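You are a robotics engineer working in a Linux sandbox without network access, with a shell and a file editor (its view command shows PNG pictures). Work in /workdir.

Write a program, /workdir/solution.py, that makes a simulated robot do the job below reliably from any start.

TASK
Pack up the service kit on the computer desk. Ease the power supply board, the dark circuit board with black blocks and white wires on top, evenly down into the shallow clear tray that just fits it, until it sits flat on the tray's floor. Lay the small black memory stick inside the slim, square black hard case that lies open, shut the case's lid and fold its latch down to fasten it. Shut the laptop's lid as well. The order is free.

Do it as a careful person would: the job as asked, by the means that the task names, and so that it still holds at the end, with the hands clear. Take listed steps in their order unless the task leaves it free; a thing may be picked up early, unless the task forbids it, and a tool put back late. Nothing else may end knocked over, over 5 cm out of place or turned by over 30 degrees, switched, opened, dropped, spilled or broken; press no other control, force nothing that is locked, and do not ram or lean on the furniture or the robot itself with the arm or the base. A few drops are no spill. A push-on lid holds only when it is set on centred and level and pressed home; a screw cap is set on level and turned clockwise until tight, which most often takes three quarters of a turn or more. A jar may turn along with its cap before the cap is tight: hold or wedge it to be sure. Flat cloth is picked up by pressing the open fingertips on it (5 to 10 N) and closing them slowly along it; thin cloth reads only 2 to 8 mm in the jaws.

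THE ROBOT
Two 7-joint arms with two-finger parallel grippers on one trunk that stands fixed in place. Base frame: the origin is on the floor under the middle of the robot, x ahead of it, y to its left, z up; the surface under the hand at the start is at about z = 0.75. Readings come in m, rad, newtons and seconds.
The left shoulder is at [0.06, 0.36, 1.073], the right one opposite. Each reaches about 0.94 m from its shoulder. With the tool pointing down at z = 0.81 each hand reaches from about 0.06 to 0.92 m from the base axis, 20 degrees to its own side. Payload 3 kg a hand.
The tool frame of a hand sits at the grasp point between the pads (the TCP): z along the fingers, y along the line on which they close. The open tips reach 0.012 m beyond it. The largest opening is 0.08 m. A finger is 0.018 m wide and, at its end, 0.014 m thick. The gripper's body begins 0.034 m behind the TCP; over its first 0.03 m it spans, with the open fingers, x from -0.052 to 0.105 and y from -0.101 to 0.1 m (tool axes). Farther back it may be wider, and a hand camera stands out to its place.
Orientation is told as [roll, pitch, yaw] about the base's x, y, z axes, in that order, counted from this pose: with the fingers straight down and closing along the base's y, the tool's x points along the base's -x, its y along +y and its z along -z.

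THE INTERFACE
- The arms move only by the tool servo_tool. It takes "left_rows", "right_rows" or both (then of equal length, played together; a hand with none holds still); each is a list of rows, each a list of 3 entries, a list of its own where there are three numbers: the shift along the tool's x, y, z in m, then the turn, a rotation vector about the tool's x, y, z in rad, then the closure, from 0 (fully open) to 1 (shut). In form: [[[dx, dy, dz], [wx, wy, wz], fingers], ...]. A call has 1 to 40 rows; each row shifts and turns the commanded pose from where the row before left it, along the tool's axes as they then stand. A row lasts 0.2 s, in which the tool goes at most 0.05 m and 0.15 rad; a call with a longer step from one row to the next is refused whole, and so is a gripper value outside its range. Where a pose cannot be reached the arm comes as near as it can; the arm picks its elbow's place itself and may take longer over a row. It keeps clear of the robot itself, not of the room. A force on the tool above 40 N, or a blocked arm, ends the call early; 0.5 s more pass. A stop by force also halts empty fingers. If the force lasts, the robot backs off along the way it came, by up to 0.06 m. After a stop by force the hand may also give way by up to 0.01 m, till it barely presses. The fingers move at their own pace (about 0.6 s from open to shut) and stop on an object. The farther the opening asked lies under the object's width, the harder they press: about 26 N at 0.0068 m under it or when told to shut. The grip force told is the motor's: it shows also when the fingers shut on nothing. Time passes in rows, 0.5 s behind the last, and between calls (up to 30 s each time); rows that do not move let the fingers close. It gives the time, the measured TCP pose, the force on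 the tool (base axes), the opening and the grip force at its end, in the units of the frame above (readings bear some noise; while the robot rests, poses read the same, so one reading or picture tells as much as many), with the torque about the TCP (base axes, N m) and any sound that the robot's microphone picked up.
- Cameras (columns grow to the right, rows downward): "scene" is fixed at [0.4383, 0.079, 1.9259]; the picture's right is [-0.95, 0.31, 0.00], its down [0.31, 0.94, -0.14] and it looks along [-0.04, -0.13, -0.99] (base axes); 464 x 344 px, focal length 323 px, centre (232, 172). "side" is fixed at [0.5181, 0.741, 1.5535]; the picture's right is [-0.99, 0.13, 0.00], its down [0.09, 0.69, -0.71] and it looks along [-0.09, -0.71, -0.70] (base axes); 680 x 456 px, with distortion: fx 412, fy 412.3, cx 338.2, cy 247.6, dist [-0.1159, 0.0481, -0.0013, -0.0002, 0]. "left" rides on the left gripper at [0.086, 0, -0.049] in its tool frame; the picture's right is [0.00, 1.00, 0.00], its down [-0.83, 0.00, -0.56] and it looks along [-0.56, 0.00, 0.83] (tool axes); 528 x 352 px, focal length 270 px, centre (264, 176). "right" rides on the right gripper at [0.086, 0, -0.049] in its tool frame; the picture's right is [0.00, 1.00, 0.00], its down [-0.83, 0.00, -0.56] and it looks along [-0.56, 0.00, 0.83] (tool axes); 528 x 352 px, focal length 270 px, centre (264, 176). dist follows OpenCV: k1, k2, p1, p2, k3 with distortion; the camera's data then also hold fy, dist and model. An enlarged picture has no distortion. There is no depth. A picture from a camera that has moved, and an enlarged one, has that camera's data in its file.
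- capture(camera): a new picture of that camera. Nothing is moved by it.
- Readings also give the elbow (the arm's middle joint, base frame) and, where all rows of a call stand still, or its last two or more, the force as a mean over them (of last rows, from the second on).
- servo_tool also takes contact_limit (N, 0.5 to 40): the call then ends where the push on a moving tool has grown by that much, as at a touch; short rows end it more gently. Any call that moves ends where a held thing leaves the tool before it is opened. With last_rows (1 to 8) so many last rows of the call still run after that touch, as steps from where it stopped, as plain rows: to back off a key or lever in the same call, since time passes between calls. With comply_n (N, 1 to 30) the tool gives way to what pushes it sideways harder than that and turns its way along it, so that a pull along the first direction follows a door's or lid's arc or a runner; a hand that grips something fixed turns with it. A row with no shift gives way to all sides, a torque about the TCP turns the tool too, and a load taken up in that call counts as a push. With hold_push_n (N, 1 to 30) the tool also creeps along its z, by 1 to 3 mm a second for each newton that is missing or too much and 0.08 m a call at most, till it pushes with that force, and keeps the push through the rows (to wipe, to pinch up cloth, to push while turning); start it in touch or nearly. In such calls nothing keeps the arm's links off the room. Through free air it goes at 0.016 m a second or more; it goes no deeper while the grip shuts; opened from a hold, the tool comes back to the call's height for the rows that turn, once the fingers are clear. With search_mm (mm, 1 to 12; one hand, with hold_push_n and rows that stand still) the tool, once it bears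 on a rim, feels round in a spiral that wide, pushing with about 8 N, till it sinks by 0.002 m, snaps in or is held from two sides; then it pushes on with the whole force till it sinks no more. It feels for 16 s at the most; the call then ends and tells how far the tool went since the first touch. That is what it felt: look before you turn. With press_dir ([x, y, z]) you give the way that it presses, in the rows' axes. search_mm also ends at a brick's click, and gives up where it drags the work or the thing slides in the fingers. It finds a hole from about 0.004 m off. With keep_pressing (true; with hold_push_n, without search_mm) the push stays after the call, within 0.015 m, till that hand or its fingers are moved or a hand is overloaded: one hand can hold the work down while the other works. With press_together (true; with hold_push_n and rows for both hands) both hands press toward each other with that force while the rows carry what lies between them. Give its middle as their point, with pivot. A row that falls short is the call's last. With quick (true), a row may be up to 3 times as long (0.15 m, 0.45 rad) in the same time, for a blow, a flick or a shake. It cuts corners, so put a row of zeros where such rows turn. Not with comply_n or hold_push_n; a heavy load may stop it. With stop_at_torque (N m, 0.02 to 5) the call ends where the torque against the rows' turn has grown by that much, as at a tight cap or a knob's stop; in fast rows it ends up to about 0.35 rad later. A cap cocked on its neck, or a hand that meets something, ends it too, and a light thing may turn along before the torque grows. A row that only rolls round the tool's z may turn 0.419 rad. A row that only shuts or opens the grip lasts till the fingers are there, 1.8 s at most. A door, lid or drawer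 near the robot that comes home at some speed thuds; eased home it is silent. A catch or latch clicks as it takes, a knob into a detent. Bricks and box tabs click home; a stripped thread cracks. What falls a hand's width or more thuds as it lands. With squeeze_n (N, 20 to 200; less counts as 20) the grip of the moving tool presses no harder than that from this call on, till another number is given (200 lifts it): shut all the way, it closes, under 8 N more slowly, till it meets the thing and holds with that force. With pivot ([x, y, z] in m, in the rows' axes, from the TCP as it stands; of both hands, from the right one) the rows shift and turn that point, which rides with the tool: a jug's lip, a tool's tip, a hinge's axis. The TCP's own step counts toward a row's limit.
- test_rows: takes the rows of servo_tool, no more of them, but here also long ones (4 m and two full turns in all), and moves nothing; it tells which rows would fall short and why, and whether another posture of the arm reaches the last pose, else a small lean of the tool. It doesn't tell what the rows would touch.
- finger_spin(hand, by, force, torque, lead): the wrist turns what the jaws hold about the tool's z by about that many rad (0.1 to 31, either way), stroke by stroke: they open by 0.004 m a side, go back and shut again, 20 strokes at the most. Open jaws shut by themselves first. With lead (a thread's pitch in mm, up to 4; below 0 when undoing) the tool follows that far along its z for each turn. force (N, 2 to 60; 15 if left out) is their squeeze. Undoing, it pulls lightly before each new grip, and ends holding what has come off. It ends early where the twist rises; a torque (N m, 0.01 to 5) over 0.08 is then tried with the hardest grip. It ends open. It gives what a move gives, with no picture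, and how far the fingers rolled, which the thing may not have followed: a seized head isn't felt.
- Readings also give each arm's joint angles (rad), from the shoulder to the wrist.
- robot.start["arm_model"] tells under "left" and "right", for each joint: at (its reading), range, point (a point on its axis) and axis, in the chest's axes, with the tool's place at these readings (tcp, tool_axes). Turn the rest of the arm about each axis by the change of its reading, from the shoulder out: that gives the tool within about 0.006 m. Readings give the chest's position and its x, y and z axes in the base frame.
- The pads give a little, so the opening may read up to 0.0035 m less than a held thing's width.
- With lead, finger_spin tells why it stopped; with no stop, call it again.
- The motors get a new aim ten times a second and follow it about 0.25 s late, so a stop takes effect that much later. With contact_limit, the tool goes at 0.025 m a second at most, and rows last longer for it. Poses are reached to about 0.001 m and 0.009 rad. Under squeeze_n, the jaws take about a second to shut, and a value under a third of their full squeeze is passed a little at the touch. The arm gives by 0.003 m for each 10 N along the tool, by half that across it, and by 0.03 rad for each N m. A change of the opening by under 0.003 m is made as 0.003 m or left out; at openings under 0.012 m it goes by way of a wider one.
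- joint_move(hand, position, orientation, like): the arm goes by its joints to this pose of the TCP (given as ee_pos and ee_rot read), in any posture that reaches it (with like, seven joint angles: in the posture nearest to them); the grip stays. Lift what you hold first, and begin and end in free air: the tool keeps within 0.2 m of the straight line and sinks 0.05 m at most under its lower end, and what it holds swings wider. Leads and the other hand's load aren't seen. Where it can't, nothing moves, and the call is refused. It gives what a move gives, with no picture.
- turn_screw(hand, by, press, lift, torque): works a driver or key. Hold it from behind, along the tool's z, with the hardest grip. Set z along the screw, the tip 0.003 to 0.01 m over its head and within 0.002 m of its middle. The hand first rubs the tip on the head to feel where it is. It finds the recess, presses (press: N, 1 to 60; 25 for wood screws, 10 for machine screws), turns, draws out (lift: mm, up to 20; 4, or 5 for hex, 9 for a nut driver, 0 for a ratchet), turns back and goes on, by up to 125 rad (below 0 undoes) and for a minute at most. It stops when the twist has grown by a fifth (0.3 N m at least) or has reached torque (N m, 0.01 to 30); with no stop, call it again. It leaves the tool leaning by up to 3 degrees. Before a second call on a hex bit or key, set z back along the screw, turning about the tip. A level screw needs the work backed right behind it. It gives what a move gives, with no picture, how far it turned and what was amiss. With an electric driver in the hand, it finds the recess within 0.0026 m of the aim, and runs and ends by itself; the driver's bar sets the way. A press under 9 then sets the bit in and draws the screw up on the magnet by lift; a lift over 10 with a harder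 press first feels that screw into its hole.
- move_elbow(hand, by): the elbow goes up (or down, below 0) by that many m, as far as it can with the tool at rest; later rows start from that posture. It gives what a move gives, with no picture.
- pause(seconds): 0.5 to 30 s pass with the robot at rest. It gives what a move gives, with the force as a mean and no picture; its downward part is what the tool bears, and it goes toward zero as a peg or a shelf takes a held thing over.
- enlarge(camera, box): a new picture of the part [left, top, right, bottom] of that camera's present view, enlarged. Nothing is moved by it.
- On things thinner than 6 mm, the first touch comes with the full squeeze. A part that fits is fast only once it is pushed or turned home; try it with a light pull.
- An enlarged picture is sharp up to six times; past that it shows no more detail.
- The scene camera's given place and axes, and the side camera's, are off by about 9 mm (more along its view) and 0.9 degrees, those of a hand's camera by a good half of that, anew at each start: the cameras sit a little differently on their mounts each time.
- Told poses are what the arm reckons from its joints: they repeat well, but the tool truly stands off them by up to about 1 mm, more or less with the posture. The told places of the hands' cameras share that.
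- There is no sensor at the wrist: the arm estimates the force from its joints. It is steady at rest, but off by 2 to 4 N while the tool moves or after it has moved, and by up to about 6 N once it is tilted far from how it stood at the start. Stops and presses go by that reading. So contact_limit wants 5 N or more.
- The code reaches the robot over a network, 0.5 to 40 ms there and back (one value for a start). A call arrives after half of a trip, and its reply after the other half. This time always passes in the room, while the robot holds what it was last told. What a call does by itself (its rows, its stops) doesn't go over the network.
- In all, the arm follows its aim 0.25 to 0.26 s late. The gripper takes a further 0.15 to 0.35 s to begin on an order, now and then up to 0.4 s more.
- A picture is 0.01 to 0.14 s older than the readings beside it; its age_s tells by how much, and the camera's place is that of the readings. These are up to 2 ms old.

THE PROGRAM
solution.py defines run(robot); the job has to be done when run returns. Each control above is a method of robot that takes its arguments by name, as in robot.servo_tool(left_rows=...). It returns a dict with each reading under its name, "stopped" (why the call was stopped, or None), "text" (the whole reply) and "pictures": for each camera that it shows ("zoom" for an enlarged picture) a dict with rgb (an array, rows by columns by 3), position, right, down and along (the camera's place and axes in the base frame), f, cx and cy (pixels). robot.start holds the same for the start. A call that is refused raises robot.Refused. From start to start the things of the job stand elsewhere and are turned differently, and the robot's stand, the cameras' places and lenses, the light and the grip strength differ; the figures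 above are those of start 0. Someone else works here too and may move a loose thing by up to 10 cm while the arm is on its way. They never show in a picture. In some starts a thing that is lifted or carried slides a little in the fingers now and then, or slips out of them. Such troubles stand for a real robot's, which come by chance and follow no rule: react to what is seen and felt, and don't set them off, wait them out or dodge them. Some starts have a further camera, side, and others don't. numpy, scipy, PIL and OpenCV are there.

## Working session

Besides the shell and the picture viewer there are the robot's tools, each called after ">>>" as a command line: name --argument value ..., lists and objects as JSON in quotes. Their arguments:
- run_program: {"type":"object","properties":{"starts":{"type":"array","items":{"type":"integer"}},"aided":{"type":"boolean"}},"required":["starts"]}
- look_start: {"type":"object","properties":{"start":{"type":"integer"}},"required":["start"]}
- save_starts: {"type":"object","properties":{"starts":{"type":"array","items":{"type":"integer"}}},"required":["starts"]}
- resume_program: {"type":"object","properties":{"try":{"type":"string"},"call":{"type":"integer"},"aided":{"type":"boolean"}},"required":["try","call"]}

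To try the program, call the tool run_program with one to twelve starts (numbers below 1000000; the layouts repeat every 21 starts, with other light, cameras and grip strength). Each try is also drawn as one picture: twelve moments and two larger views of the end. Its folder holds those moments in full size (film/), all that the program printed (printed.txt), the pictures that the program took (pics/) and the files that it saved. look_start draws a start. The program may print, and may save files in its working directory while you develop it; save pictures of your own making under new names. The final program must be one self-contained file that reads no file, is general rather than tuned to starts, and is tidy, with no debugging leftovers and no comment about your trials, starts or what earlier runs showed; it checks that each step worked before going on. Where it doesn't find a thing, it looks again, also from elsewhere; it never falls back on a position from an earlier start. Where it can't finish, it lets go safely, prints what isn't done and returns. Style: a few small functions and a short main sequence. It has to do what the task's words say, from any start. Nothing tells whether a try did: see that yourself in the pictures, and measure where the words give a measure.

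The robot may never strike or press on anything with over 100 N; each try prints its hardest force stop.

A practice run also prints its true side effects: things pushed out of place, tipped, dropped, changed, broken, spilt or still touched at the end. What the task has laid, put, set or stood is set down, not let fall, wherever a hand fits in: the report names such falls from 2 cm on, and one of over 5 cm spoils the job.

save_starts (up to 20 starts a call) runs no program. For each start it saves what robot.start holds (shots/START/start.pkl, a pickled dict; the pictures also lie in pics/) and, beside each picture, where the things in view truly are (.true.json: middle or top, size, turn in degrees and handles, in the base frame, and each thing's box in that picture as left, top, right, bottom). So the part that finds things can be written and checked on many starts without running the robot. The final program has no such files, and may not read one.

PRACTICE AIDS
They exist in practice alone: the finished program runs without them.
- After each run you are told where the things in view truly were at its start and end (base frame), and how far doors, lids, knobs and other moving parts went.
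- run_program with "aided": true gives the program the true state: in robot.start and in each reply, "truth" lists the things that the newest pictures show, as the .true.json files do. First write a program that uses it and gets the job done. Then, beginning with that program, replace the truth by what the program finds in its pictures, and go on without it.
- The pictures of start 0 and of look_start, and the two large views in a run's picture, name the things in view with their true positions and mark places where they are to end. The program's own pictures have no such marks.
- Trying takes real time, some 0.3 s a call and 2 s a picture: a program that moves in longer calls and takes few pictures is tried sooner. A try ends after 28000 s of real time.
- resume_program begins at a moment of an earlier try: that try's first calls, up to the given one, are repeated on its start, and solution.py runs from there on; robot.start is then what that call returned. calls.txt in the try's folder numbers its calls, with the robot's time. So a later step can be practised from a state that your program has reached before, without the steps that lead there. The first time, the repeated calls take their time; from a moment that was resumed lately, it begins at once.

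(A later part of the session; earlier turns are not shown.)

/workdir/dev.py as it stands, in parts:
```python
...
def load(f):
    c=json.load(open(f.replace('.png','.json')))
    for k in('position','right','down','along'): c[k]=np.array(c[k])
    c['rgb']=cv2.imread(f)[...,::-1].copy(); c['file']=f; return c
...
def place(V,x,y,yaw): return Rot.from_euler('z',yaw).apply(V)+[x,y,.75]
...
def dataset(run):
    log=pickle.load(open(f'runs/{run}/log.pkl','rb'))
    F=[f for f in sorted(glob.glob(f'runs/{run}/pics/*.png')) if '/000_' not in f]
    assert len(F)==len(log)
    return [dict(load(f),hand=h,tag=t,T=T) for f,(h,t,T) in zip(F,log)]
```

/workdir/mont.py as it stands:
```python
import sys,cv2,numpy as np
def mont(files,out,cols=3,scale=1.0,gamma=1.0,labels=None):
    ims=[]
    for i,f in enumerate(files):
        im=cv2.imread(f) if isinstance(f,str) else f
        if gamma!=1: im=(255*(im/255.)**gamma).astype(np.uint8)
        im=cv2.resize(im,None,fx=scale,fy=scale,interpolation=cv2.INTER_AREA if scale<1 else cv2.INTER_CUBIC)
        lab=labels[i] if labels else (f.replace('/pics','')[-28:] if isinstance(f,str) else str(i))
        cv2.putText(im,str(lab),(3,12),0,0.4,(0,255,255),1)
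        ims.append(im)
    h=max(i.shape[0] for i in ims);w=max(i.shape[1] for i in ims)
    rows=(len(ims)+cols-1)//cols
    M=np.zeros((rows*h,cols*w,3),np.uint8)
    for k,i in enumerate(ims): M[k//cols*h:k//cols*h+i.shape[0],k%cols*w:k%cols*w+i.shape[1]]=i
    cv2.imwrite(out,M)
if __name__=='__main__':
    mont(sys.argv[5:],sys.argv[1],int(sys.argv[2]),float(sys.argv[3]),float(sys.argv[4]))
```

View /workdir/v/a.png

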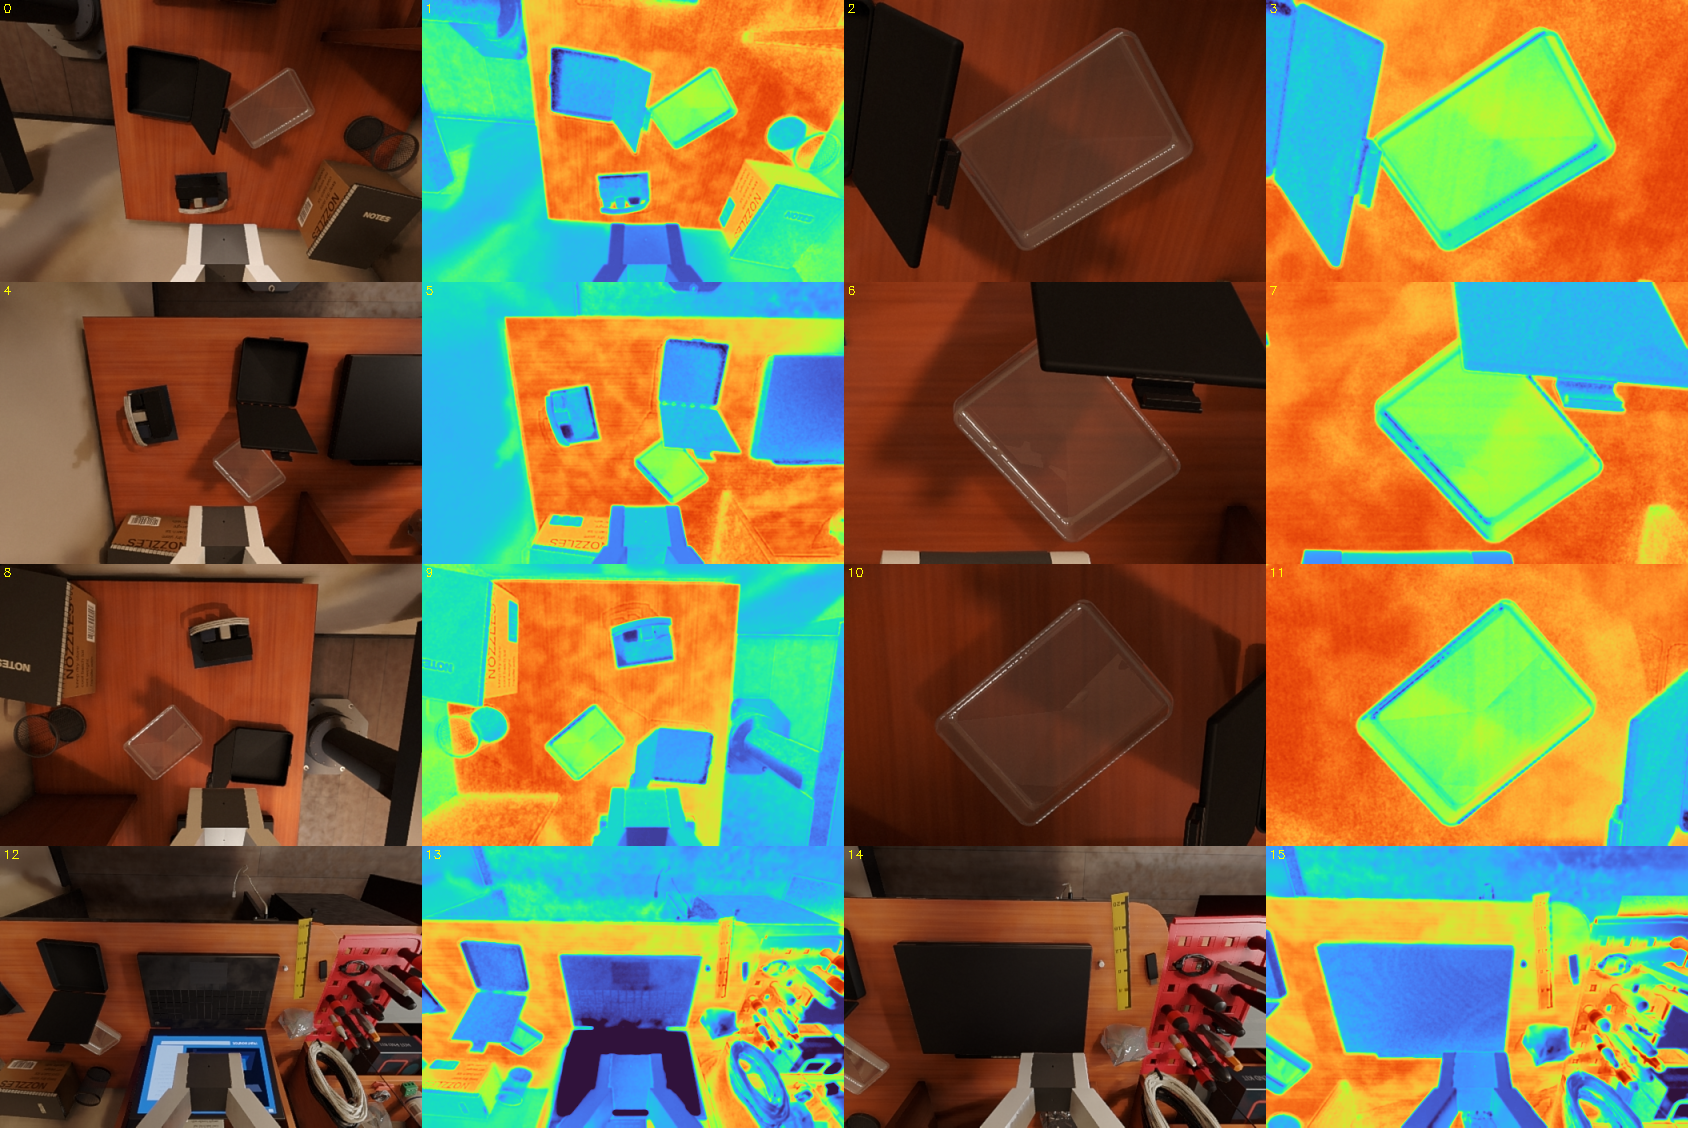

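```bash
cd /workdir; mkdir -p src; cat > src/a_shapes.py <<'E'
"""Pack the service kit: stick into the case, case shut and latched, board into the tray, laptop shut."""
import itertools

import cv2
import numpy as np
from scipy.ndimage import map_coordinates, maximum_filter
from scipy.optimize import least_squares
from scipy.spatial.transform import Rotation

PI = np.pi
DESK = 0.75
inv, norm, rad = np.linalg.inv, np.linalg.norm, np.radians


class Failed(Exception):
    """A step did not work out."""


# ---------------------------------------------------------------- frames and shapes

def shift(x=0.0, y=0.0, z=0.0):
    frame = np.eye(4)
    frame[:3, 3] = x, y, z
    return frame


def turn(x=0.0, y=0.0, z=0.0):
    """The frame turned by a rotation vector."""
    frame = np.eye(4)
    frame[:3, :3] = cv2.Rodrigues(np.array([x, y, z], float))[0]
    return frame


def apply(frame, points):
    return np.asarray(points, float) @ frame[:3, :3].T + frame[:3, 3]


def wrap(angle, period=2 * PI):
    return (angle + period / 2) % period - period / 2


class Box:
    """A part of a thing, given in mm. Traced parts have edges crisp enough to be fitted to pictures."""

    def __init__(self, x, y, z, frame=None, bevel=0, traced=True):
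        limits = np.array([x, y, z]) / 1000
        self.frame = (shift() if frame is None else frame) @ shift(*limits.mean(1))
        self.half = np.ptp(limits, axis=1) / 2
        self.traced = traced
        signs = np.array(list(itertools.product((-1, 1), repeat=3)))
        cuts = np.eye(3)[:2] * bevel / 1000
        self.corners = apply(self.frame, np.vstack([signs * (self.half - cut) for cut in cuts]))

    def distance(self, points):
        over = abs(apply(inv(self.frame), points)) - self.half
        return norm(np.maximum(over, 0), axis=-1) + np.minimum(over.max(-1), 0)


class Thing:
    """Boxes that stand at a place (x, y, yaw) on a level floor. The first box gives the footprint."""

    def __init__(self, name, parts, place=None, floor=DESK):
        self.name, self.parts, self.place, self.floor = name, parts, place, floor

    @property
    def frame(self):
        return shift(*self.place[:2], self.floor) @ turn(z=self.place[2])

    def at(self, place):
        return Thing(self.name, self.parts, np.array(place, float), self.floor)

    def distance(self, points):
        local = apply(inv(self.frame), points)
        return np.min([part.distance(local) for part in self.parts], axis=0)


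def case_lid(angle):
    """The lid's frame in the case's: the hinge runs along x, and the shut lid along -y."""
    return shift(0, 0.068, 0.023) @ turn(x=-rad(angle))


def case_parts(lid=110, latch=80):
    flap = case_lid(lid) @ shift(0, -0.134, 0.0025) @ turn(x=-rad(latch))
    return [Box((-65, 65), (-63, 67), (0, 22), bevel=6),
            Box((-65, 65), (-132, -1), (0, 6), case_lid(lid), bevel=4),
            Box((-16, 16), (-3, 2), (-18, 0), flap, traced=False)]


def laptop_lid(angle):
    """The lid's frame in the laptop's: the hinge runs along y, and the shut lid along -x."""
    return shift(z=0.025) @ turn(y=rad(angle))


def laptop_parts(lid=101):
    return [Box((-231, 21), (-167.5, 167.5), (0, 21), bevel=6),
            Box((-229, 0), (-167.5, 167.5), (-4, 5), laptop_lid(lid), bevel=6)]


BOARD_PARTS = [Box((-65, 65), (-45, 45), (0, 2)),
               Box((-60, 41), (0, 35), (2, 38)),
               Box((-58, 40), (-34, -4), (2, 32), traced=False),
               Box((-60, 66), (-37, -24), (22, 50), traced=False)]
TRAY_PARTS = [Box((-75, 75), (-55, 55), (0, 24), bevel=8)]
STICK_PARTS = [Box((-9, 9), (-31, 19), (0, 9), bevel=2),
               Box((-6, 6), (19, 31), (2, 7))]
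E
cat > src/b_vision.py <<'E'


# ---------------------------------------------------------------- seeing

class View:
    """A hand camera's picture. Its warmth (red over blue) sets wood off from all else, also in shadow."""

    def __init__(self, picture, mount, fingers=()):
        rgb = cv2.GaussianBlur(picture["rgb"].astype(np.float32), (0, 0), 0.8)
        red, blue = rgb[..., 0], rgb[..., 2]
        self.warmth = (red - blue) / (red + blue + 20)
        self.light = np.log(rgb.mean(2) + 8)
        self.axes = np.stack([picture[key] for key in ("right", "down", "along")], 1)
        self.origin = np.asarray(picture["position"])
        self.f, self.centre = picture["f"], np.array([picture["cx"], picture["cy"]]) - 0.5
        self.size = np.array(red.shape[::-1])
        self.mount, self.fingers = mount, list(fingers)

    def local(self, points):
        return ((points - self.origin) @ self.axes - self.mount[:3]) @ cv2.Rodrigues(self.mount[3:])[0]

    def project(self, points):
        local = self.local(points)
        return self.centre + self.f * local[..., :2] / np.maximum(local[..., 2:], 0.01)

    def shows(self, pixels, margin=4):
        return ((pixels >= margin) & (pixels < self.size - 1 - margin)).all(-1)

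    def hides(self, corners, pixels, margin=0.0):
        """Which pixels lie within a margin of the outline of a convex body."""
        ring = cv2.convexHull(self.project(corners).astype(np.float32))[:, 0]
        normals = outward(np.roll(ring, -1, 0) - ring)
        return (pixels @ normals.T - (ring * normals).sum(1)).max(-1) < margin


def outward(sides):
    return sides[:, ::-1] * [1, -1] / (norm(sides, axis=1, keepdims=True) + 1e-9)


def sample(image, pixels):
    return map_coordinates(image, [pixels[..., 1], pixels[..., 0]], order=1, mode="nearest")


def outline(view, thing, others):
    """Points on the thing's free silhouette, in its own frame, and their outward normals in the picture."""
    frame = thing.frame
    covers = view.fingers + [apply(other.frame, part.corners) for other in others for part in other.parts]
    spacing = thing.parts[0].half.max() / 14
    points, normals = [np.zeros((0, 3))], [np.zeros((0, 2))]
    for part in (part for part in thing.parts if part.traced):
        pixels = view.project(apply(frame, part.corners))
        ring = cv2.convexHull(pixels.astype(np.float32), returnPoints=False)[:, 0]
        after = np.roll(ring, -1)
        counts = (norm(part.corners[after] - part.corners[ring], axis=1) / spacing).astype(int)
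        counts[counts < 4] = 0
        side = np.repeat(np.arange(len(ring)), counts)
        along = np.concatenate([(np.arange(n) + 1) / (n + 1) for n in counts])[:, None]
        spots = part.corners[ring[side]] * (1 - along) + part.corners[after[side]] * along
        normal = outward(pixels[after] - pixels[ring])[side]
        seen = view.project(apply(frame, spots))
        gap = 2 + 0.002 * view.f / np.maximum(view.local(apply(frame, spots))[:, 2], 0.01)
        keep = view.shows(seen)
        for cover in covers:
            keep &= ~view.hides(cover, seen, gap)
        for sibling in (sibling for sibling in thing.parts if sibling is not part):
            keep &= ~view.hides(apply(frame, sibling.corners), seen, 0 if sibling.traced else gap)
        points.append(spots[keep])
        normals.append(normal[keep])
    return np.vstack(points), np.vstack(normals)


def edges(view, thing, others, reach):
    """Matches outline points to steps up in warmth within reach (m).

    Returns the matches' misfit in pixels as a function of the present places, and the number of points."""
    points, normals = outline(view, thing, others)
    world = apply(thing.frame, points)
    pixels, scale = view.project(world), view.f / view.local(world)[:, 2]
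    span = np.clip(reach * scale, 3, 60)[:, None]
    steps = np.arange(-int(span.max(initial=3)) - 2, int(span.max(initial=3)) + 3)
    profile = sample(view.warmth, pixels[:, None] + steps[:, None] * normals[:, None])
    slope = profile[:, 2:] - profile[:, :-2]
    before, here, after = slope[:, :-2], slope[:, 1:-1], slope[:, 2:]
    merit = here * (here >= before) * (here > after) * np.clip(1 - 0.6 * (steps[2:-2] / span) ** 2, 0, 1)
    pick = np.arange(len(points)), merit.argmax(1)
    good = merit[pick] > 0.025
    bend = np.minimum(before[pick] - 2 * here[pick] + after[pick], -1e-6)
    found = pixels + normals * (steps[2:-2][pick[1]] + (before[pick] - after[pick]) / (2 * bend) + BIAS)[:, None]
    noise = np.hypot(0.4, 0.0004 * scale)[good]

    def misfit():
        return ((view.project(apply(thing.frame, points[good])) - found[good]) * normals[good]).sum(1) / noise
    return misfit, len(points)

BIAS=0.5
def fit(things, views, others=(), reaches=(0.012, 0.005, 0.002), mount=None):
    """Moves the things, and a camera's mount if given, till their outlines lie on the pictures' edges.

    Returns for each thing the share of its outline that was matched."""
    unknowns = [thing.place for thing in things] + ([] if mount is None else [mount])
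    slack = np.array([0.01, 0.01, 0.2] * len(things) + ([] if mount is None else [0.001] * 3 + [0.0018] * 3))
    cuts = np.cumsum([len(unknown) for unknown in unknowns])[:-1]

    def residuals(values):
        for unknown, value in zip(unknowns, np.split(values, cuts)):
            unknown[:] = value
        errors = np.concatenate([misfit() for match in matches for misfit, _ in match])
        return np.concatenate([np.sign(errors) * soft * np.sqrt(np.log1p((errors / soft) ** 2)),
                               (values - prior) / slack])

    for reach in reaches:
        matches = [[edges(view, thing, [t for t in [*things, *others] if t is not thing], reach) for view in views]
                   for thing in things]
        values, soft = np.concatenate(unknowns), max(1.0, reach / 0.003)
        prior = values * (np.arange(len(values)) < 3 * len(things))
        residuals(least_squares(residuals, values, x_scale=slack, max_nfev=10, ftol=1e-3).x)
    return [sum((abs(misfit()) < 2.5).sum() for misfit, _ in match) / max(30, sum(count for _, count in match))
            for match in matches]


def likely_places(thing, views, low, high, count):
    """The places between two corners where the thing's footprint stands out best from the wood."""
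    part = thing.parts[0]
    cell = min(0.005, part.half[:2].min() / 3)
    pad = int(norm(part.half) / cell) + 8
    xs, ys = (np.arange(a - pad * cell, b + pad * cell, cell) for a, b in zip(low, high))
    grid = np.stack(np.broadcast_arrays(xs[:, None], ys, thing.floor + part.half[2]), -1)
    maps = []
    for view in views:
        pixels = view.project(grid)
        shown = view.shows(pixels, 0)
        for finger in view.fingers:
            shown &= ~view.hides(finger, pixels, 4)
        maps.append(np.where(shown, sample(view.warmth, pixels), np.nan))
    maps = np.array(maps, np.float32)
    rim = [(np.roll([sign, along], axis) * part.half[:2], np.roll([sign, 0], axis))
           for axis in (0, 1) for sign in (-1, 1)
           for along in np.linspace(-0.75, 0.75, 2 + int(3 * part.half[1 - axis] / part.half[:2].max()))]
    yaws = np.arange(0, PI, rad(6))
    scores = np.zeros((len(yaws), len(xs) - 2 * pad, len(ys) - 2 * pad), np.float32)
    for score, yaw in zip(scores, yaws):
        for point, normal in rim:
            pair = (point + np.outer([-1.6, 2.6], normal * cell)) @ turn(z=yaw)[:2, :2].T
            inner, outer = (maps[:, i:i + score.shape[0], j:j + score.shape[1]]
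                            for i, j in pad + np.rint(pair / cell).astype(int))
            score += np.nansum(np.tanh((outer - inner) / 0.2), 0)
    peaks = np.argwhere(scores == maximum_filter(scores, 9, mode=("wrap", "nearest", "nearest")))
    best = peaks[np.argsort(-scores[tuple(peaks.T)])[:count]]
    return [(xs[pad + i], ys[pad + j], yaws[k]) for k, i, j in best]


def search(thing, views, others, low, high):
    """The best fitting place of a thing between two corners, and the share of its outline matched there."""
    part = thing.parts[0]
    ways = 4 if abs(part.half[0] - part.half[1]) < 0.005 else 2
    best = None, 0.0
    for x, y, yaw in likely_places(thing, views, low, high, 4):
        if any(other.distance([x, y, other.floor + 0.001]) < 0 for other in others):
            continue
        for way in yaw + np.arange(ways) * 2 * PI / ways:
            guess = thing.at([*apply(shift(x, y) @ turn(z=way), -part.frame[:3, 3])[:2], way])
            trials = [guess.at(guess.place) for _ in views]
            shares = np.array([fit([trial], [view], others)[0] for trial, view in zip(trials, views)])
            if shares.mean() > best[1]:
                best = np.average([trial.place for trial in trials], 0, shares ** 4), shares.mean()
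    return best
E
cat > t5.py <<'E'
import sys,time,pickle
import dev
exec(open('src/a_shapes.py').read()+open('src/b_vision.py').read())
NM={'case':'hard tool wallet','board':'power supply board','tray':'parts tray','stick':'memory stick'}
def tplace(T,n):
    if n=='laptop': return np.array([*T['laptop lid']['pivot'][:2],0.])
    t=T[NM[n]];return np.array([*(t.get('centre') or t['top'])[:2],rad(t['yaw'])])
def mk(c,m):
    A=np.stack([c['right'],c['down'],c['along']],1);Ct=np.array([[0,1,0],[-.828,0,-.5605],[-.5605,0,.828]]).T
    R=A@Ct.T;F=np.eye(4);F[:3,:3]=R;F[:3,3]=c['position']-R@[.086,0,-.049]
    return View(c,m,[apply(F,[[x,y*w,z] for x in(-.012,.012) for y in(-1,1) for w,z in((.018,.015),(.035,-.034))])])
def err(t,T,per=2*PI):
    d=t.place-tplace(T,t.name);return f'{t.name} {d[0]*1e3:5.1f} {d[1]*1e3:5.1f} {np.degrees(wrap(d[2],PI if t.name=="tray" else 2*PI)):6.1f}'
if __name__=='__main__':
  out={}
  for s in (0,1,2,3,4,5,7,9,14,16,17,19):
    D=dev.dataset(f'007_start{s}');t0=time.time()
    m=np.zeros(6);T=D[-1]['T']
    lap=Thing('laptop',laptop_parts(0),tplace(T,'laptop'));o=lap.place[:2]
    V=[mk(c,m) for c in D if c['hand']=='right' and c['tag']=='survey'];Z=[mk(c,m) for c in D if c['hand']=='right' and c['tag']!='survey']
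    th=[Thing('case',case_parts()),Thing('tray',TRAY_PARTS),Thing('board',BOARD_PARTS)];known=[lap];q=[]
    for t in th:
        t.place,sh=search(t,V,known,o+[-.3,-.7],o+[.18,-.2]);known.append(t);q.append(sh)
    t1=time.time();q2=fit(th,Z,[lap],mount=m)
    print(s,np.round(q,2),np.round(q2,2),' | '.join(err(t,T) for t in th),(m*1e3).round(1),round(t1-t0,1),round(time.time()-t1,1))
    out[s]=(m,[t.place for t in th])
  pickle.dump(out,open('fit007.pkl','wb'))
E
python3 t5.py
```

```text
0 [0.61 0.85 0.86] [0.75 0.97 0.87] case   0.5   1.1   -0.1 | tray   1.9  -0.4   -0.5 | board  -0.3  -0.6  179.7 [ 0.9 -1.5 -9.6 -0.   3.3  4.4] 2.1 0.8
1 [0.33 0.86 0.6 ] [0.42 0.9  0.38] case  61.0 -264.6   43.7 | tray  -1.5  -2.0   -0.4 | board -50.9 261.3  -44.3 [ 0.3 -3.3 -6.7  5.9  0.9  1.5] 2.0 0.8
2 [0.69 0.74 0.86] [0.67 0.87 0.86] case   0.7   2.9   -1.2 | tray  -0.3   2.1    0.2 | board  -1.1   2.6  179.5 [ 0.3  0.   2.   1.8 -6.5 -1.8] 2.2 1.2
3 [0.66 0.64 0.92] [0.63 0.92 0.98] case   1.1   1.3   -0.1 | tray   1.7   0.8    0.3 | board   0.9   0.7   -0.3 [-4.4 -0.7  3.9  3.1 -0.5 -4.9] 2.6 0.7
4 [0.73 0.77 0.97] [0.75 0.8  0.98] case  -1.0   1.6   -0.3 | tray   0.2  -1.1   -0.2 | board  -1.3   0.7   -0.3 [-3.1  0.6  2.5  3.9 -4.7  0.3] 2.5 1.0
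5 [0.7  0.79 0.82] [0.68 0.98 0.97] case  -2.1   0.2   -1.5 | tray  -0.2  -0.8    0.2 | board  -2.6  -1.1   -1.0 [-2.5  1.7  0.4 -4.1  7.1  0.5] 2.1 0.9
7 [0.66 0.77 0.91] [0.7  0.81 0.99] case   2.7  -1.5    0.2 | tray   0.5  -1.9   -0.9 | board  -2.5   0.5   -0.9 [-2.1 -1.7  0.7  6.1  3.5  5.9] 2.2 0.9
9 [0.72 0.54 0.93] [0.71 0.96 0.97] case   0.4  -1.0    0.0 | tray   1.7   0.5    0.4 | board   1.8  -2.7    0.1 [-1.1  0.9  6.7 -3.6  2.9 -4.7] 2.0 0.8
14 [0.73 0.76 0.65] [0.58 0.94 0.88] case  -0.1  -3.6    0.5 | tray   0.2  -1.8    0.5 | board   1.7  -3.5  179.9 [-4.3 -0.9 -3.8 -4.4 -0.1  1.8] 2.2 1.1
16 [0.63 0.87 0.82] [0.65 0.9  0.99] case  -2.8  -0.2    0.2 | tray  -1.5  -0.9    0.1 | board  -1.1   0.0    0.0 [ 3.1  3.3 -5.  -0.7  7.3 -1.6] 2.3 1.1
17 [0.56 0.86 0.66] [0.56 0.92 0.81] case   4.0  -1.9    1.1 | tray   0.7  -3.7   -0.4 | board   1.1  -0.3  179.5 [-2.5  6.9 -6.4 -1.2 -4.7 -0.4] 2.1 1.0
19 [0.35 0.67 0.55] [0.18 0.78 0.54] case 231.5 -202.1 -126.3 | tray   3.8   1.0   -0.5 | board -216.4 239.2  125.1 [-1.8 -3.1  8.4 13.7  2.7  1. ] 1.7 1.0
```

```bash
cd /workdir; cat > t6.py <<'E'
exec(open('t5.py').read().split("if __name__")[0])
def draw(c,v,things,sc=2):
    im=(255*(c['rgb'][...,::-1]/255)**.5).astype(np.uint8);im=cv2.resize(im,None,fx=sc,fy=sc,interpolation=cv2.INTER_CUBIC)
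    for t in things:
        p,n=outline(v,t,[o for o in things if o is not t])
        for u in v.project(apply(t.frame,p)): cv2.circle(im,tuple((((u+.5)*sc-.5)*16).astype(int).tolist()),20,(0,255,0),-1,cv2.LINE_AA,4)
    return im
if __name__=='__main__':
  s=int(sys.argv[1]);D=dev.dataset(f'007_start{s}');m=np.zeros(6);T=D[-1]['T']
  th=[Thing('case',case_parts()),Thing('tray',TRAY_PARTS),Thing('board',BOARD_PARTS)]
  for t in th: t.place=tplace(T,t.name)
  C=[c for c in D if c['hand']=='right' and c['tag']!='survey'];Z=[mk(c,m) for c in C]
  print(fit(th,Z,[],mount=m),m)
  dev.mont([draw(c,v,th)[:,120:940] for c,v in zip(C,Z) if c['tag']==NM[sys.argv[2]]],'v/a.png',2,1)
E
python3 t6.py 3 case
```

```text
[np.float64(0.6243523316062176), np.float64(0.9222011385199241), np.float64(0.9771986970684039)] [-0.00443688 -0.00075751  0.00390862  0.00304644 -0.00029844 -0.0047045 ]
```

View /workdir/v/a.png

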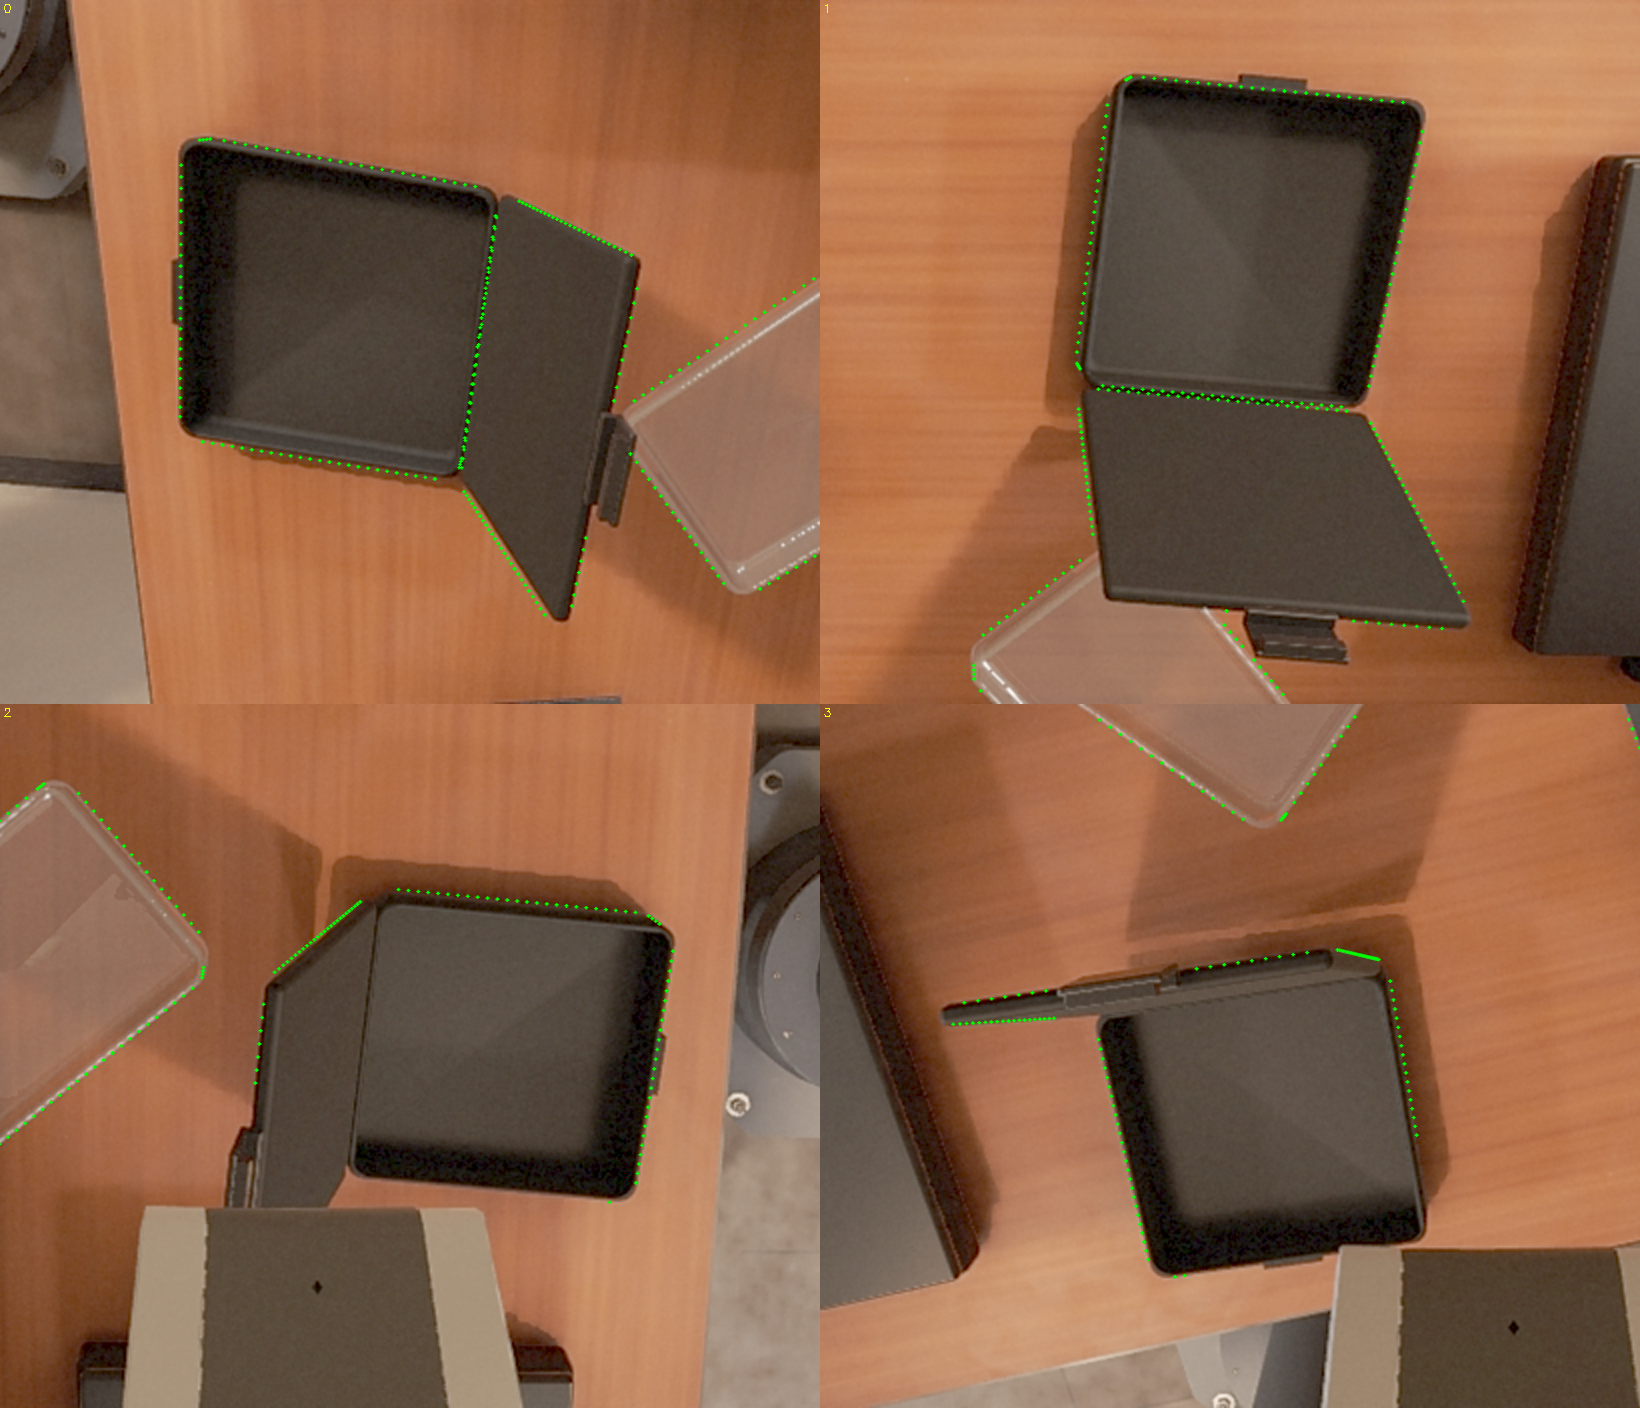

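```bash
cd /workdir; python3 - <<'E'
s=open('src/a_shapes.py').read()
s=s.replace("""            Box((-16, 16), (-3, 2), (-18, 0), flap, traced=False)]""","""            Box((-15, 15), (-5, 4), (-18, 2), flap, traced=False),
            Box((-15, 15), (-68, -62), (12, 16), traced=False),
            Box((-62, 62), (66, 69), (21, 24), traced=False)]""")
open('src/a_shapes.py','w').write(s)
s=open('src/b_vision.py').read()
s=s.replace("    return misfit, len(points)","    misfit.data=(points[good],found[good],normals[good],noise)\n    return misfit, len(points)")
open('src/b_vision.py','w').write(s)
E
cat > t7.py <<'E'
exec(open('t5.py').read().split("if __name__")[0])
hand=sys.argv[1]
parts={'case':case_parts(),'tray':TRAY_PARTS,'board':BOARD_PARTS} if hand=='right' else {'laptop':laptop_parts(0),'stick':STICK_PARTS}
traced=[(n,i) for n in parts for i,p in enumerate(parts[n]) if p.traced]
sets=[]
for s in (0,1,2,3,4,5,7,9,14,16,17,19):
    D=dev.dataset(f'007_start{s}');m=np.zeros(6);T=D[-1]['T']
    th=[Thing(n,parts[n],tplace(T,n)) for n in parts]
    Z=[mk(c,m) for c in D if c['hand']==hand and c['tag']!=('survey' if hand=='right' else 'first')]
    fit(th,Z,[],mount=m);sets.append((s,th,Z,m,T))
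tot={k:np.zeros(6) for k in traced}
for it in range(5):
    nd=6*len(traced);k=6+3*len(parts);N=nd+k*len(sets);H=np.zeros((N,N));g=np.zeros(N);allr=[]
    for si,(s,th,Z,m,T) in enumerate(sets):
        o=nd+k*si
        for ti,t in enumerate(th):
            for v in Z:
                mf,_=edges(v,t,[x for x in th if x is not t],.003);P,found,nn,noise=mf.data
                if not len(P): continue
                f=lambda P:((v.project(apply(t.frame,P))-found)*nn).sum(1)/noise
                r=f(P);J=np.zeros((len(r),N));allr.append(r)
                for j in range(6): m[j]+=1e-5;J[:,o+j]=(f(P)-r)/1e-5;m[j]-=1e-5
                for j in range(3): t.place[j]+=1e-5;J[:,o+6+3*ti+j]=(f(P)-r)/1e-5;t.place[j]-=1e-5
                own=np.argmin([abs(p.distance(P))+(not p.traced) for p in t.parts],0)
                for i,p in enumerate(t.parts):
                    if not p.traced: continue
                    sl=apply(inv(p.frame),P)/p.half;b=6*traced.index((t.name,i))
                    for a in range(3):
                        d=(f(P+1e-5*p.frame[:3,a])-r)/1e-5*(own==i)
                        J[:,b+2*a]=d*(1-sl[:,a])/2;J[:,b+2*a+1]=d*(1+sl[:,a])/2
                w=1/(1+(r/1.5)**2)/15;H+=J.T@(J*w[:,None]);g+=J.T@(w*r)
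            sg=np.array([.0007,.0007,.006]);ii=o+6+3*ti+np.arange(3);H[ii,ii]+=1/sg**2;g[ii]+=(t.place-tplace(T,t.name))/sg**2
        ii=o+np.arange(6);sg=np.array([.003,.003,.005]+[.005]*3);H[ii,ii]+=1/sg**2;g[ii]+=m/sg**2
    ii=np.arange(nd);H[ii,ii]+=1/.003**2;g[ii]+=np.concatenate(list(tot.values()))/.003**2
    d=-np.linalg.solve(H,g);print('med',np.median(abs(np.concatenate(allr))))
    for b,(n,i) in enumerate(traced):
        p=parts[n][i];dd=d[6*b:6*b+6].reshape(3,2);tot[n,i]+=dd.ravel()
        sl=apply(inv(p.frame),p.corners)/p.half;p.half=p.half+(dd[:,1]-dd[:,0])/2;p.frame=p.frame@shift(*dd.mean(1));p.corners=apply(p.frame,sl*p.half)
    for si,(s,th,Z,m,T) in enumerate(sets):
        o=nd+k*si;m+=d[o:o+6]
        for ti,t in enumerate(th): t.place+=d[o+6+3*ti:o+9+3*ti]
for k in tot: print(k,(tot[k]*1e3).round(1))
out={}
for s,th,Z,m,T in sets:
    m0=m.copy();out[s]=m0;q=fit(th,Z,[],mount=m);print(s,np.round(q,2),' | '.join(err(t,T) for t in th),(m0*1e3).round(1),((m-m0)*1e3).round(1))
pickle.dump(out,open(f'mount_{hand}.pkl','wb'))
E
python3 t7.py right; python3 t7.py left
```

```text
med 0.8201837361339271
med 0.6435903202349816
med 0.6210390469997342
med 0.5943434555092493
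med 0.5889546821551285
('case', 0) [ 1.2  0.2  0.9  2.2  1.  -3.6]
('case', 1) [ 2.  -0.9  1.7  0.   1.7  0.6]
('tray', 0) [-0.5  0.6 -0.6  0.4  3.  -1.3]
('board', 0) [ 0.7  0.6  0.8  1.   0.8 -0.8]
('board', 1) [ 1.3 -1.3  1.   0.2  0.   1.1]
0 [0.92 0.93 1.  ] case   1.1  -0.2    0.3 | tray   0.6   0.1   -0.3 | board   1.5  -0.5    0.2 [ 0.9 -1.7 -8.  -0.7  3.5  0.3] [ 0.1  0.2  0.3  0.5 -0.2  0.1]
1 [0.74 1.   0.98] case   0.6  -0.2   -0.4 | tray  -0.5  -1.2   -0.2 | board  -0.6   0.0   -0.2 [-0.6 -6.3 -9.6  0.1  2.5 -5.2] [ 0.4  0.1  0.4  0.2 -0.8  2.5]
2 [0.76 0.94 0.98] case  -0.9   2.9   -0.8 | tray  -0.8   2.2    0.2 | board  -0.2   3.0   -0.4 [-0.5  0.1  2.1  1.8 -4.7 -1.1] [ 0.7 -1.2  0.4 -2.1 -1.3  0.8]
3 [0.99 1.   0.99] case   0.9   1.9    0.2 | tray   1.6   0.6    0.0 | board   0.2   0.2   -0.4 [-5.3 -1.7  6.3  0.7  1.5 -5.2] [ 0.4 -0.3 -0.4 -0.6 -0.8  2.7]
4 [0.89 0.97 1.  ] case   0.3   2.3    0.2 | tray  -0.6   0.2    0.0 | board  -0.5  -0.1   -0.4 [-3.9  0.4  6.1  3.6 -3.1 -2.8] [ 0.5  0.5 -0.3  0.9 -1.   3.4]
5 [0.91 1.   1.  ] case  -0.2  -0.0   -1.3 | tray  -0.4  -1.4   -0.0 | board  -1.9   0.4   -1.1 [-3.6  0.9  1.8 -5.6  9.1 -4.6] [ 0.9 -0.3 -0.1 -0.6 -1.9  7. ]
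7 [0.91 0.96 1.  ] case   1.2  -0.7    0.2 | tray  -0.3  -1.1   -0.8 | board  -1.8   1.9   -0.9 [-4.2 -1.   4.2  7.3  7.4 -3.6] [ 1.   0.1 -0.2  0.2 -1.9  7.2]
9 [0.99 1.   0.96] case   0.7  -0.3    0.1 | tray   1.4  -1.0    0.2 | board   1.1  -0.1   -0.1 [-1.5  1.1  9.5 -3.3  3.7 -0.6] [-0.  -0.1 -0.2 -0.3  0.1  0.1]
14 [0.93 0.97 0.97] case   0.1  -1.9    0.6 | tray   0.3  -1.7    0.6 | board   0.9  -2.5    0.0 [-3.5  0.8 -4.2 -1.1 -1.7  6.5] [-1.   0.5  0.2  0.9  1.8 -4.5]
16 [0.93 0.97 1.  ] case  -0.6  -0.1   -0.0 | tray  -1.6  -0.6   -0.1 | board  -0.1  -0.4    0.0 [ 4.1  1.6 -4.2 -4.1  5.5 -4.3] [ 0.4 -0.2  0.  -0.4 -0.9  2.3]
17 [0.79 0.96 0.97] case   3.5  -2.7    0.5 | tray   1.2  -3.0   -0.1 | board   1.4   0.7   -0.2 [-2.1  6.1 -4.9 -3.1 -5.3 -7.3] [ 0.7  0.5 -1.5  0.8 -1.3  3.1]
19 [0.85 1.   1.  ] case   2.8   0.0    0.2 | tray   1.7  -0.6   -0.5 | board   0.9  -0.1   -0.3 [-1.5 -3.8 13.9 12.3  1.9 -4.4] [ 0.4  0.9 -0.1  1.7 -0.8  6.1]
med 1.6329572760318027
med 1.0342381806456258
med 0.9363057177806897
med 0.9215248081538792
med 0.9154548984151842
('laptop', 0) [ 2.2 -0.6 -3.  -1.  12.2 -6.1]
('laptop', 1) [ 2.9 -0.   0.9 -0.1  0.  -4.6]
('stick', 0) [ 0.8 -0.4  0.6 -1.1  2.  -0.2]
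('stick', 1) [-0.4  0.8 -0.7  0.4  5.   0.5]
0 [0.81 0.76] laptop   0.5  -0.4   -0.0 | stick   0.1  -1.1   -0.5 [-4.3  0.5  3.4 -1.3 -0.8  0.4] [-0.1 -0.3  0.4 -0.8  0.3  0.4]
1 [0.89 0.93] laptop   0.3   1.0    0.2 | stick  -0.3   0.4   -0.0 [ 2.1 -0.1  9.8 -5.2  4.   3.5] [-0.4 -0.2 -0.1 -0.6  0.9 -2.2]
2 [0.85 0.89] laptop  -0.3   0.4   -0.0 | stick   0.9   0.8   -0.4 [-1.9 -2.1  1.8  2.2 -8.3 -5.1] [ 0.4 -0.5  0.  -1.1 -1.   2.5]
3 [0.86 0.87] laptop  -0.0  -0.8   -0.7 | stick   3.0   1.4   -0.5 [ 1.   2.7  1.3 -5.2  8.  -7.9] [ 0.6 -0.2 -0.3 -0.5 -1.5  8.8]
4 [0.86 0.82] laptop  -1.6   0.7   -0.1 | stick   0.2   0.6    0.0 [-0.6  5.7 -3.7 -3.1 -1.5 -1.8] [-0.1 -0.3  0.3 -0.4  0.   2.5]
5 [0.81 0.87] laptop  -1.8  -2.6   -0.5 | stick  -1.2   0.9   -0.2 [-3.1 -1.5 -1.3  1.3 -1.3 -8.3] [ 0.8 -0.1 -0.6 -0.2 -2.   8.2]
7 [0.87 0.87] laptop   1.1   2.1    0.7 | stick  -2.1  -0.6    0.9 [-1.9 -1.5  4.7  1.9 -6.8  8.7] [-0.7  0.   0.   0.   1.8 -9.1]
9 [0.72 0.72] laptop   0.3  -1.3   -0.0 | stick   0.7  -0.0   -0.3 [ 4.2 -1.  -5.5 -3.4  4.7 -2.5] [ 0.   0.1 -0.1  0.2 -0.1  1.8]
14 [0.84 0.73] laptop  -0.1  -0.9    0.2 | stick  -0.3  -1.6    0.1 [ 4.8  0.8 -9.9 -6.9  9.  -0.4] [-0.1 -0.2  0.3 -0.5  0.1  1. ]
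16 [0.84 0.83] laptop  -0.2   2.1    1.0 | stick  -1.4  -1.8    0.9 [0.3 0.  4.9 1.1 0.9 9.7] [-0.9 -0.4 -0.3 -0.9  2.2 -8.2]
17 [0.85 0.87] laptop   1.2  -1.6   -0.2 | stick   1.9  -0.4   -0.6 [-2.  -1.7  2.7  2.5  1.3 -3.4] [ 0.5 -0.1  0.  -0.2 -1.1  4.7]
19 [0.81 0.9 ] laptop   0.1   0.6    0.2 | stick   0.4   0.4    0.1 [ 1.2  1.   0.2 -1.3 -1.5 -0.9] [ 0.  -0.2  0.1 -0.5 -0.1 -0.2]
```

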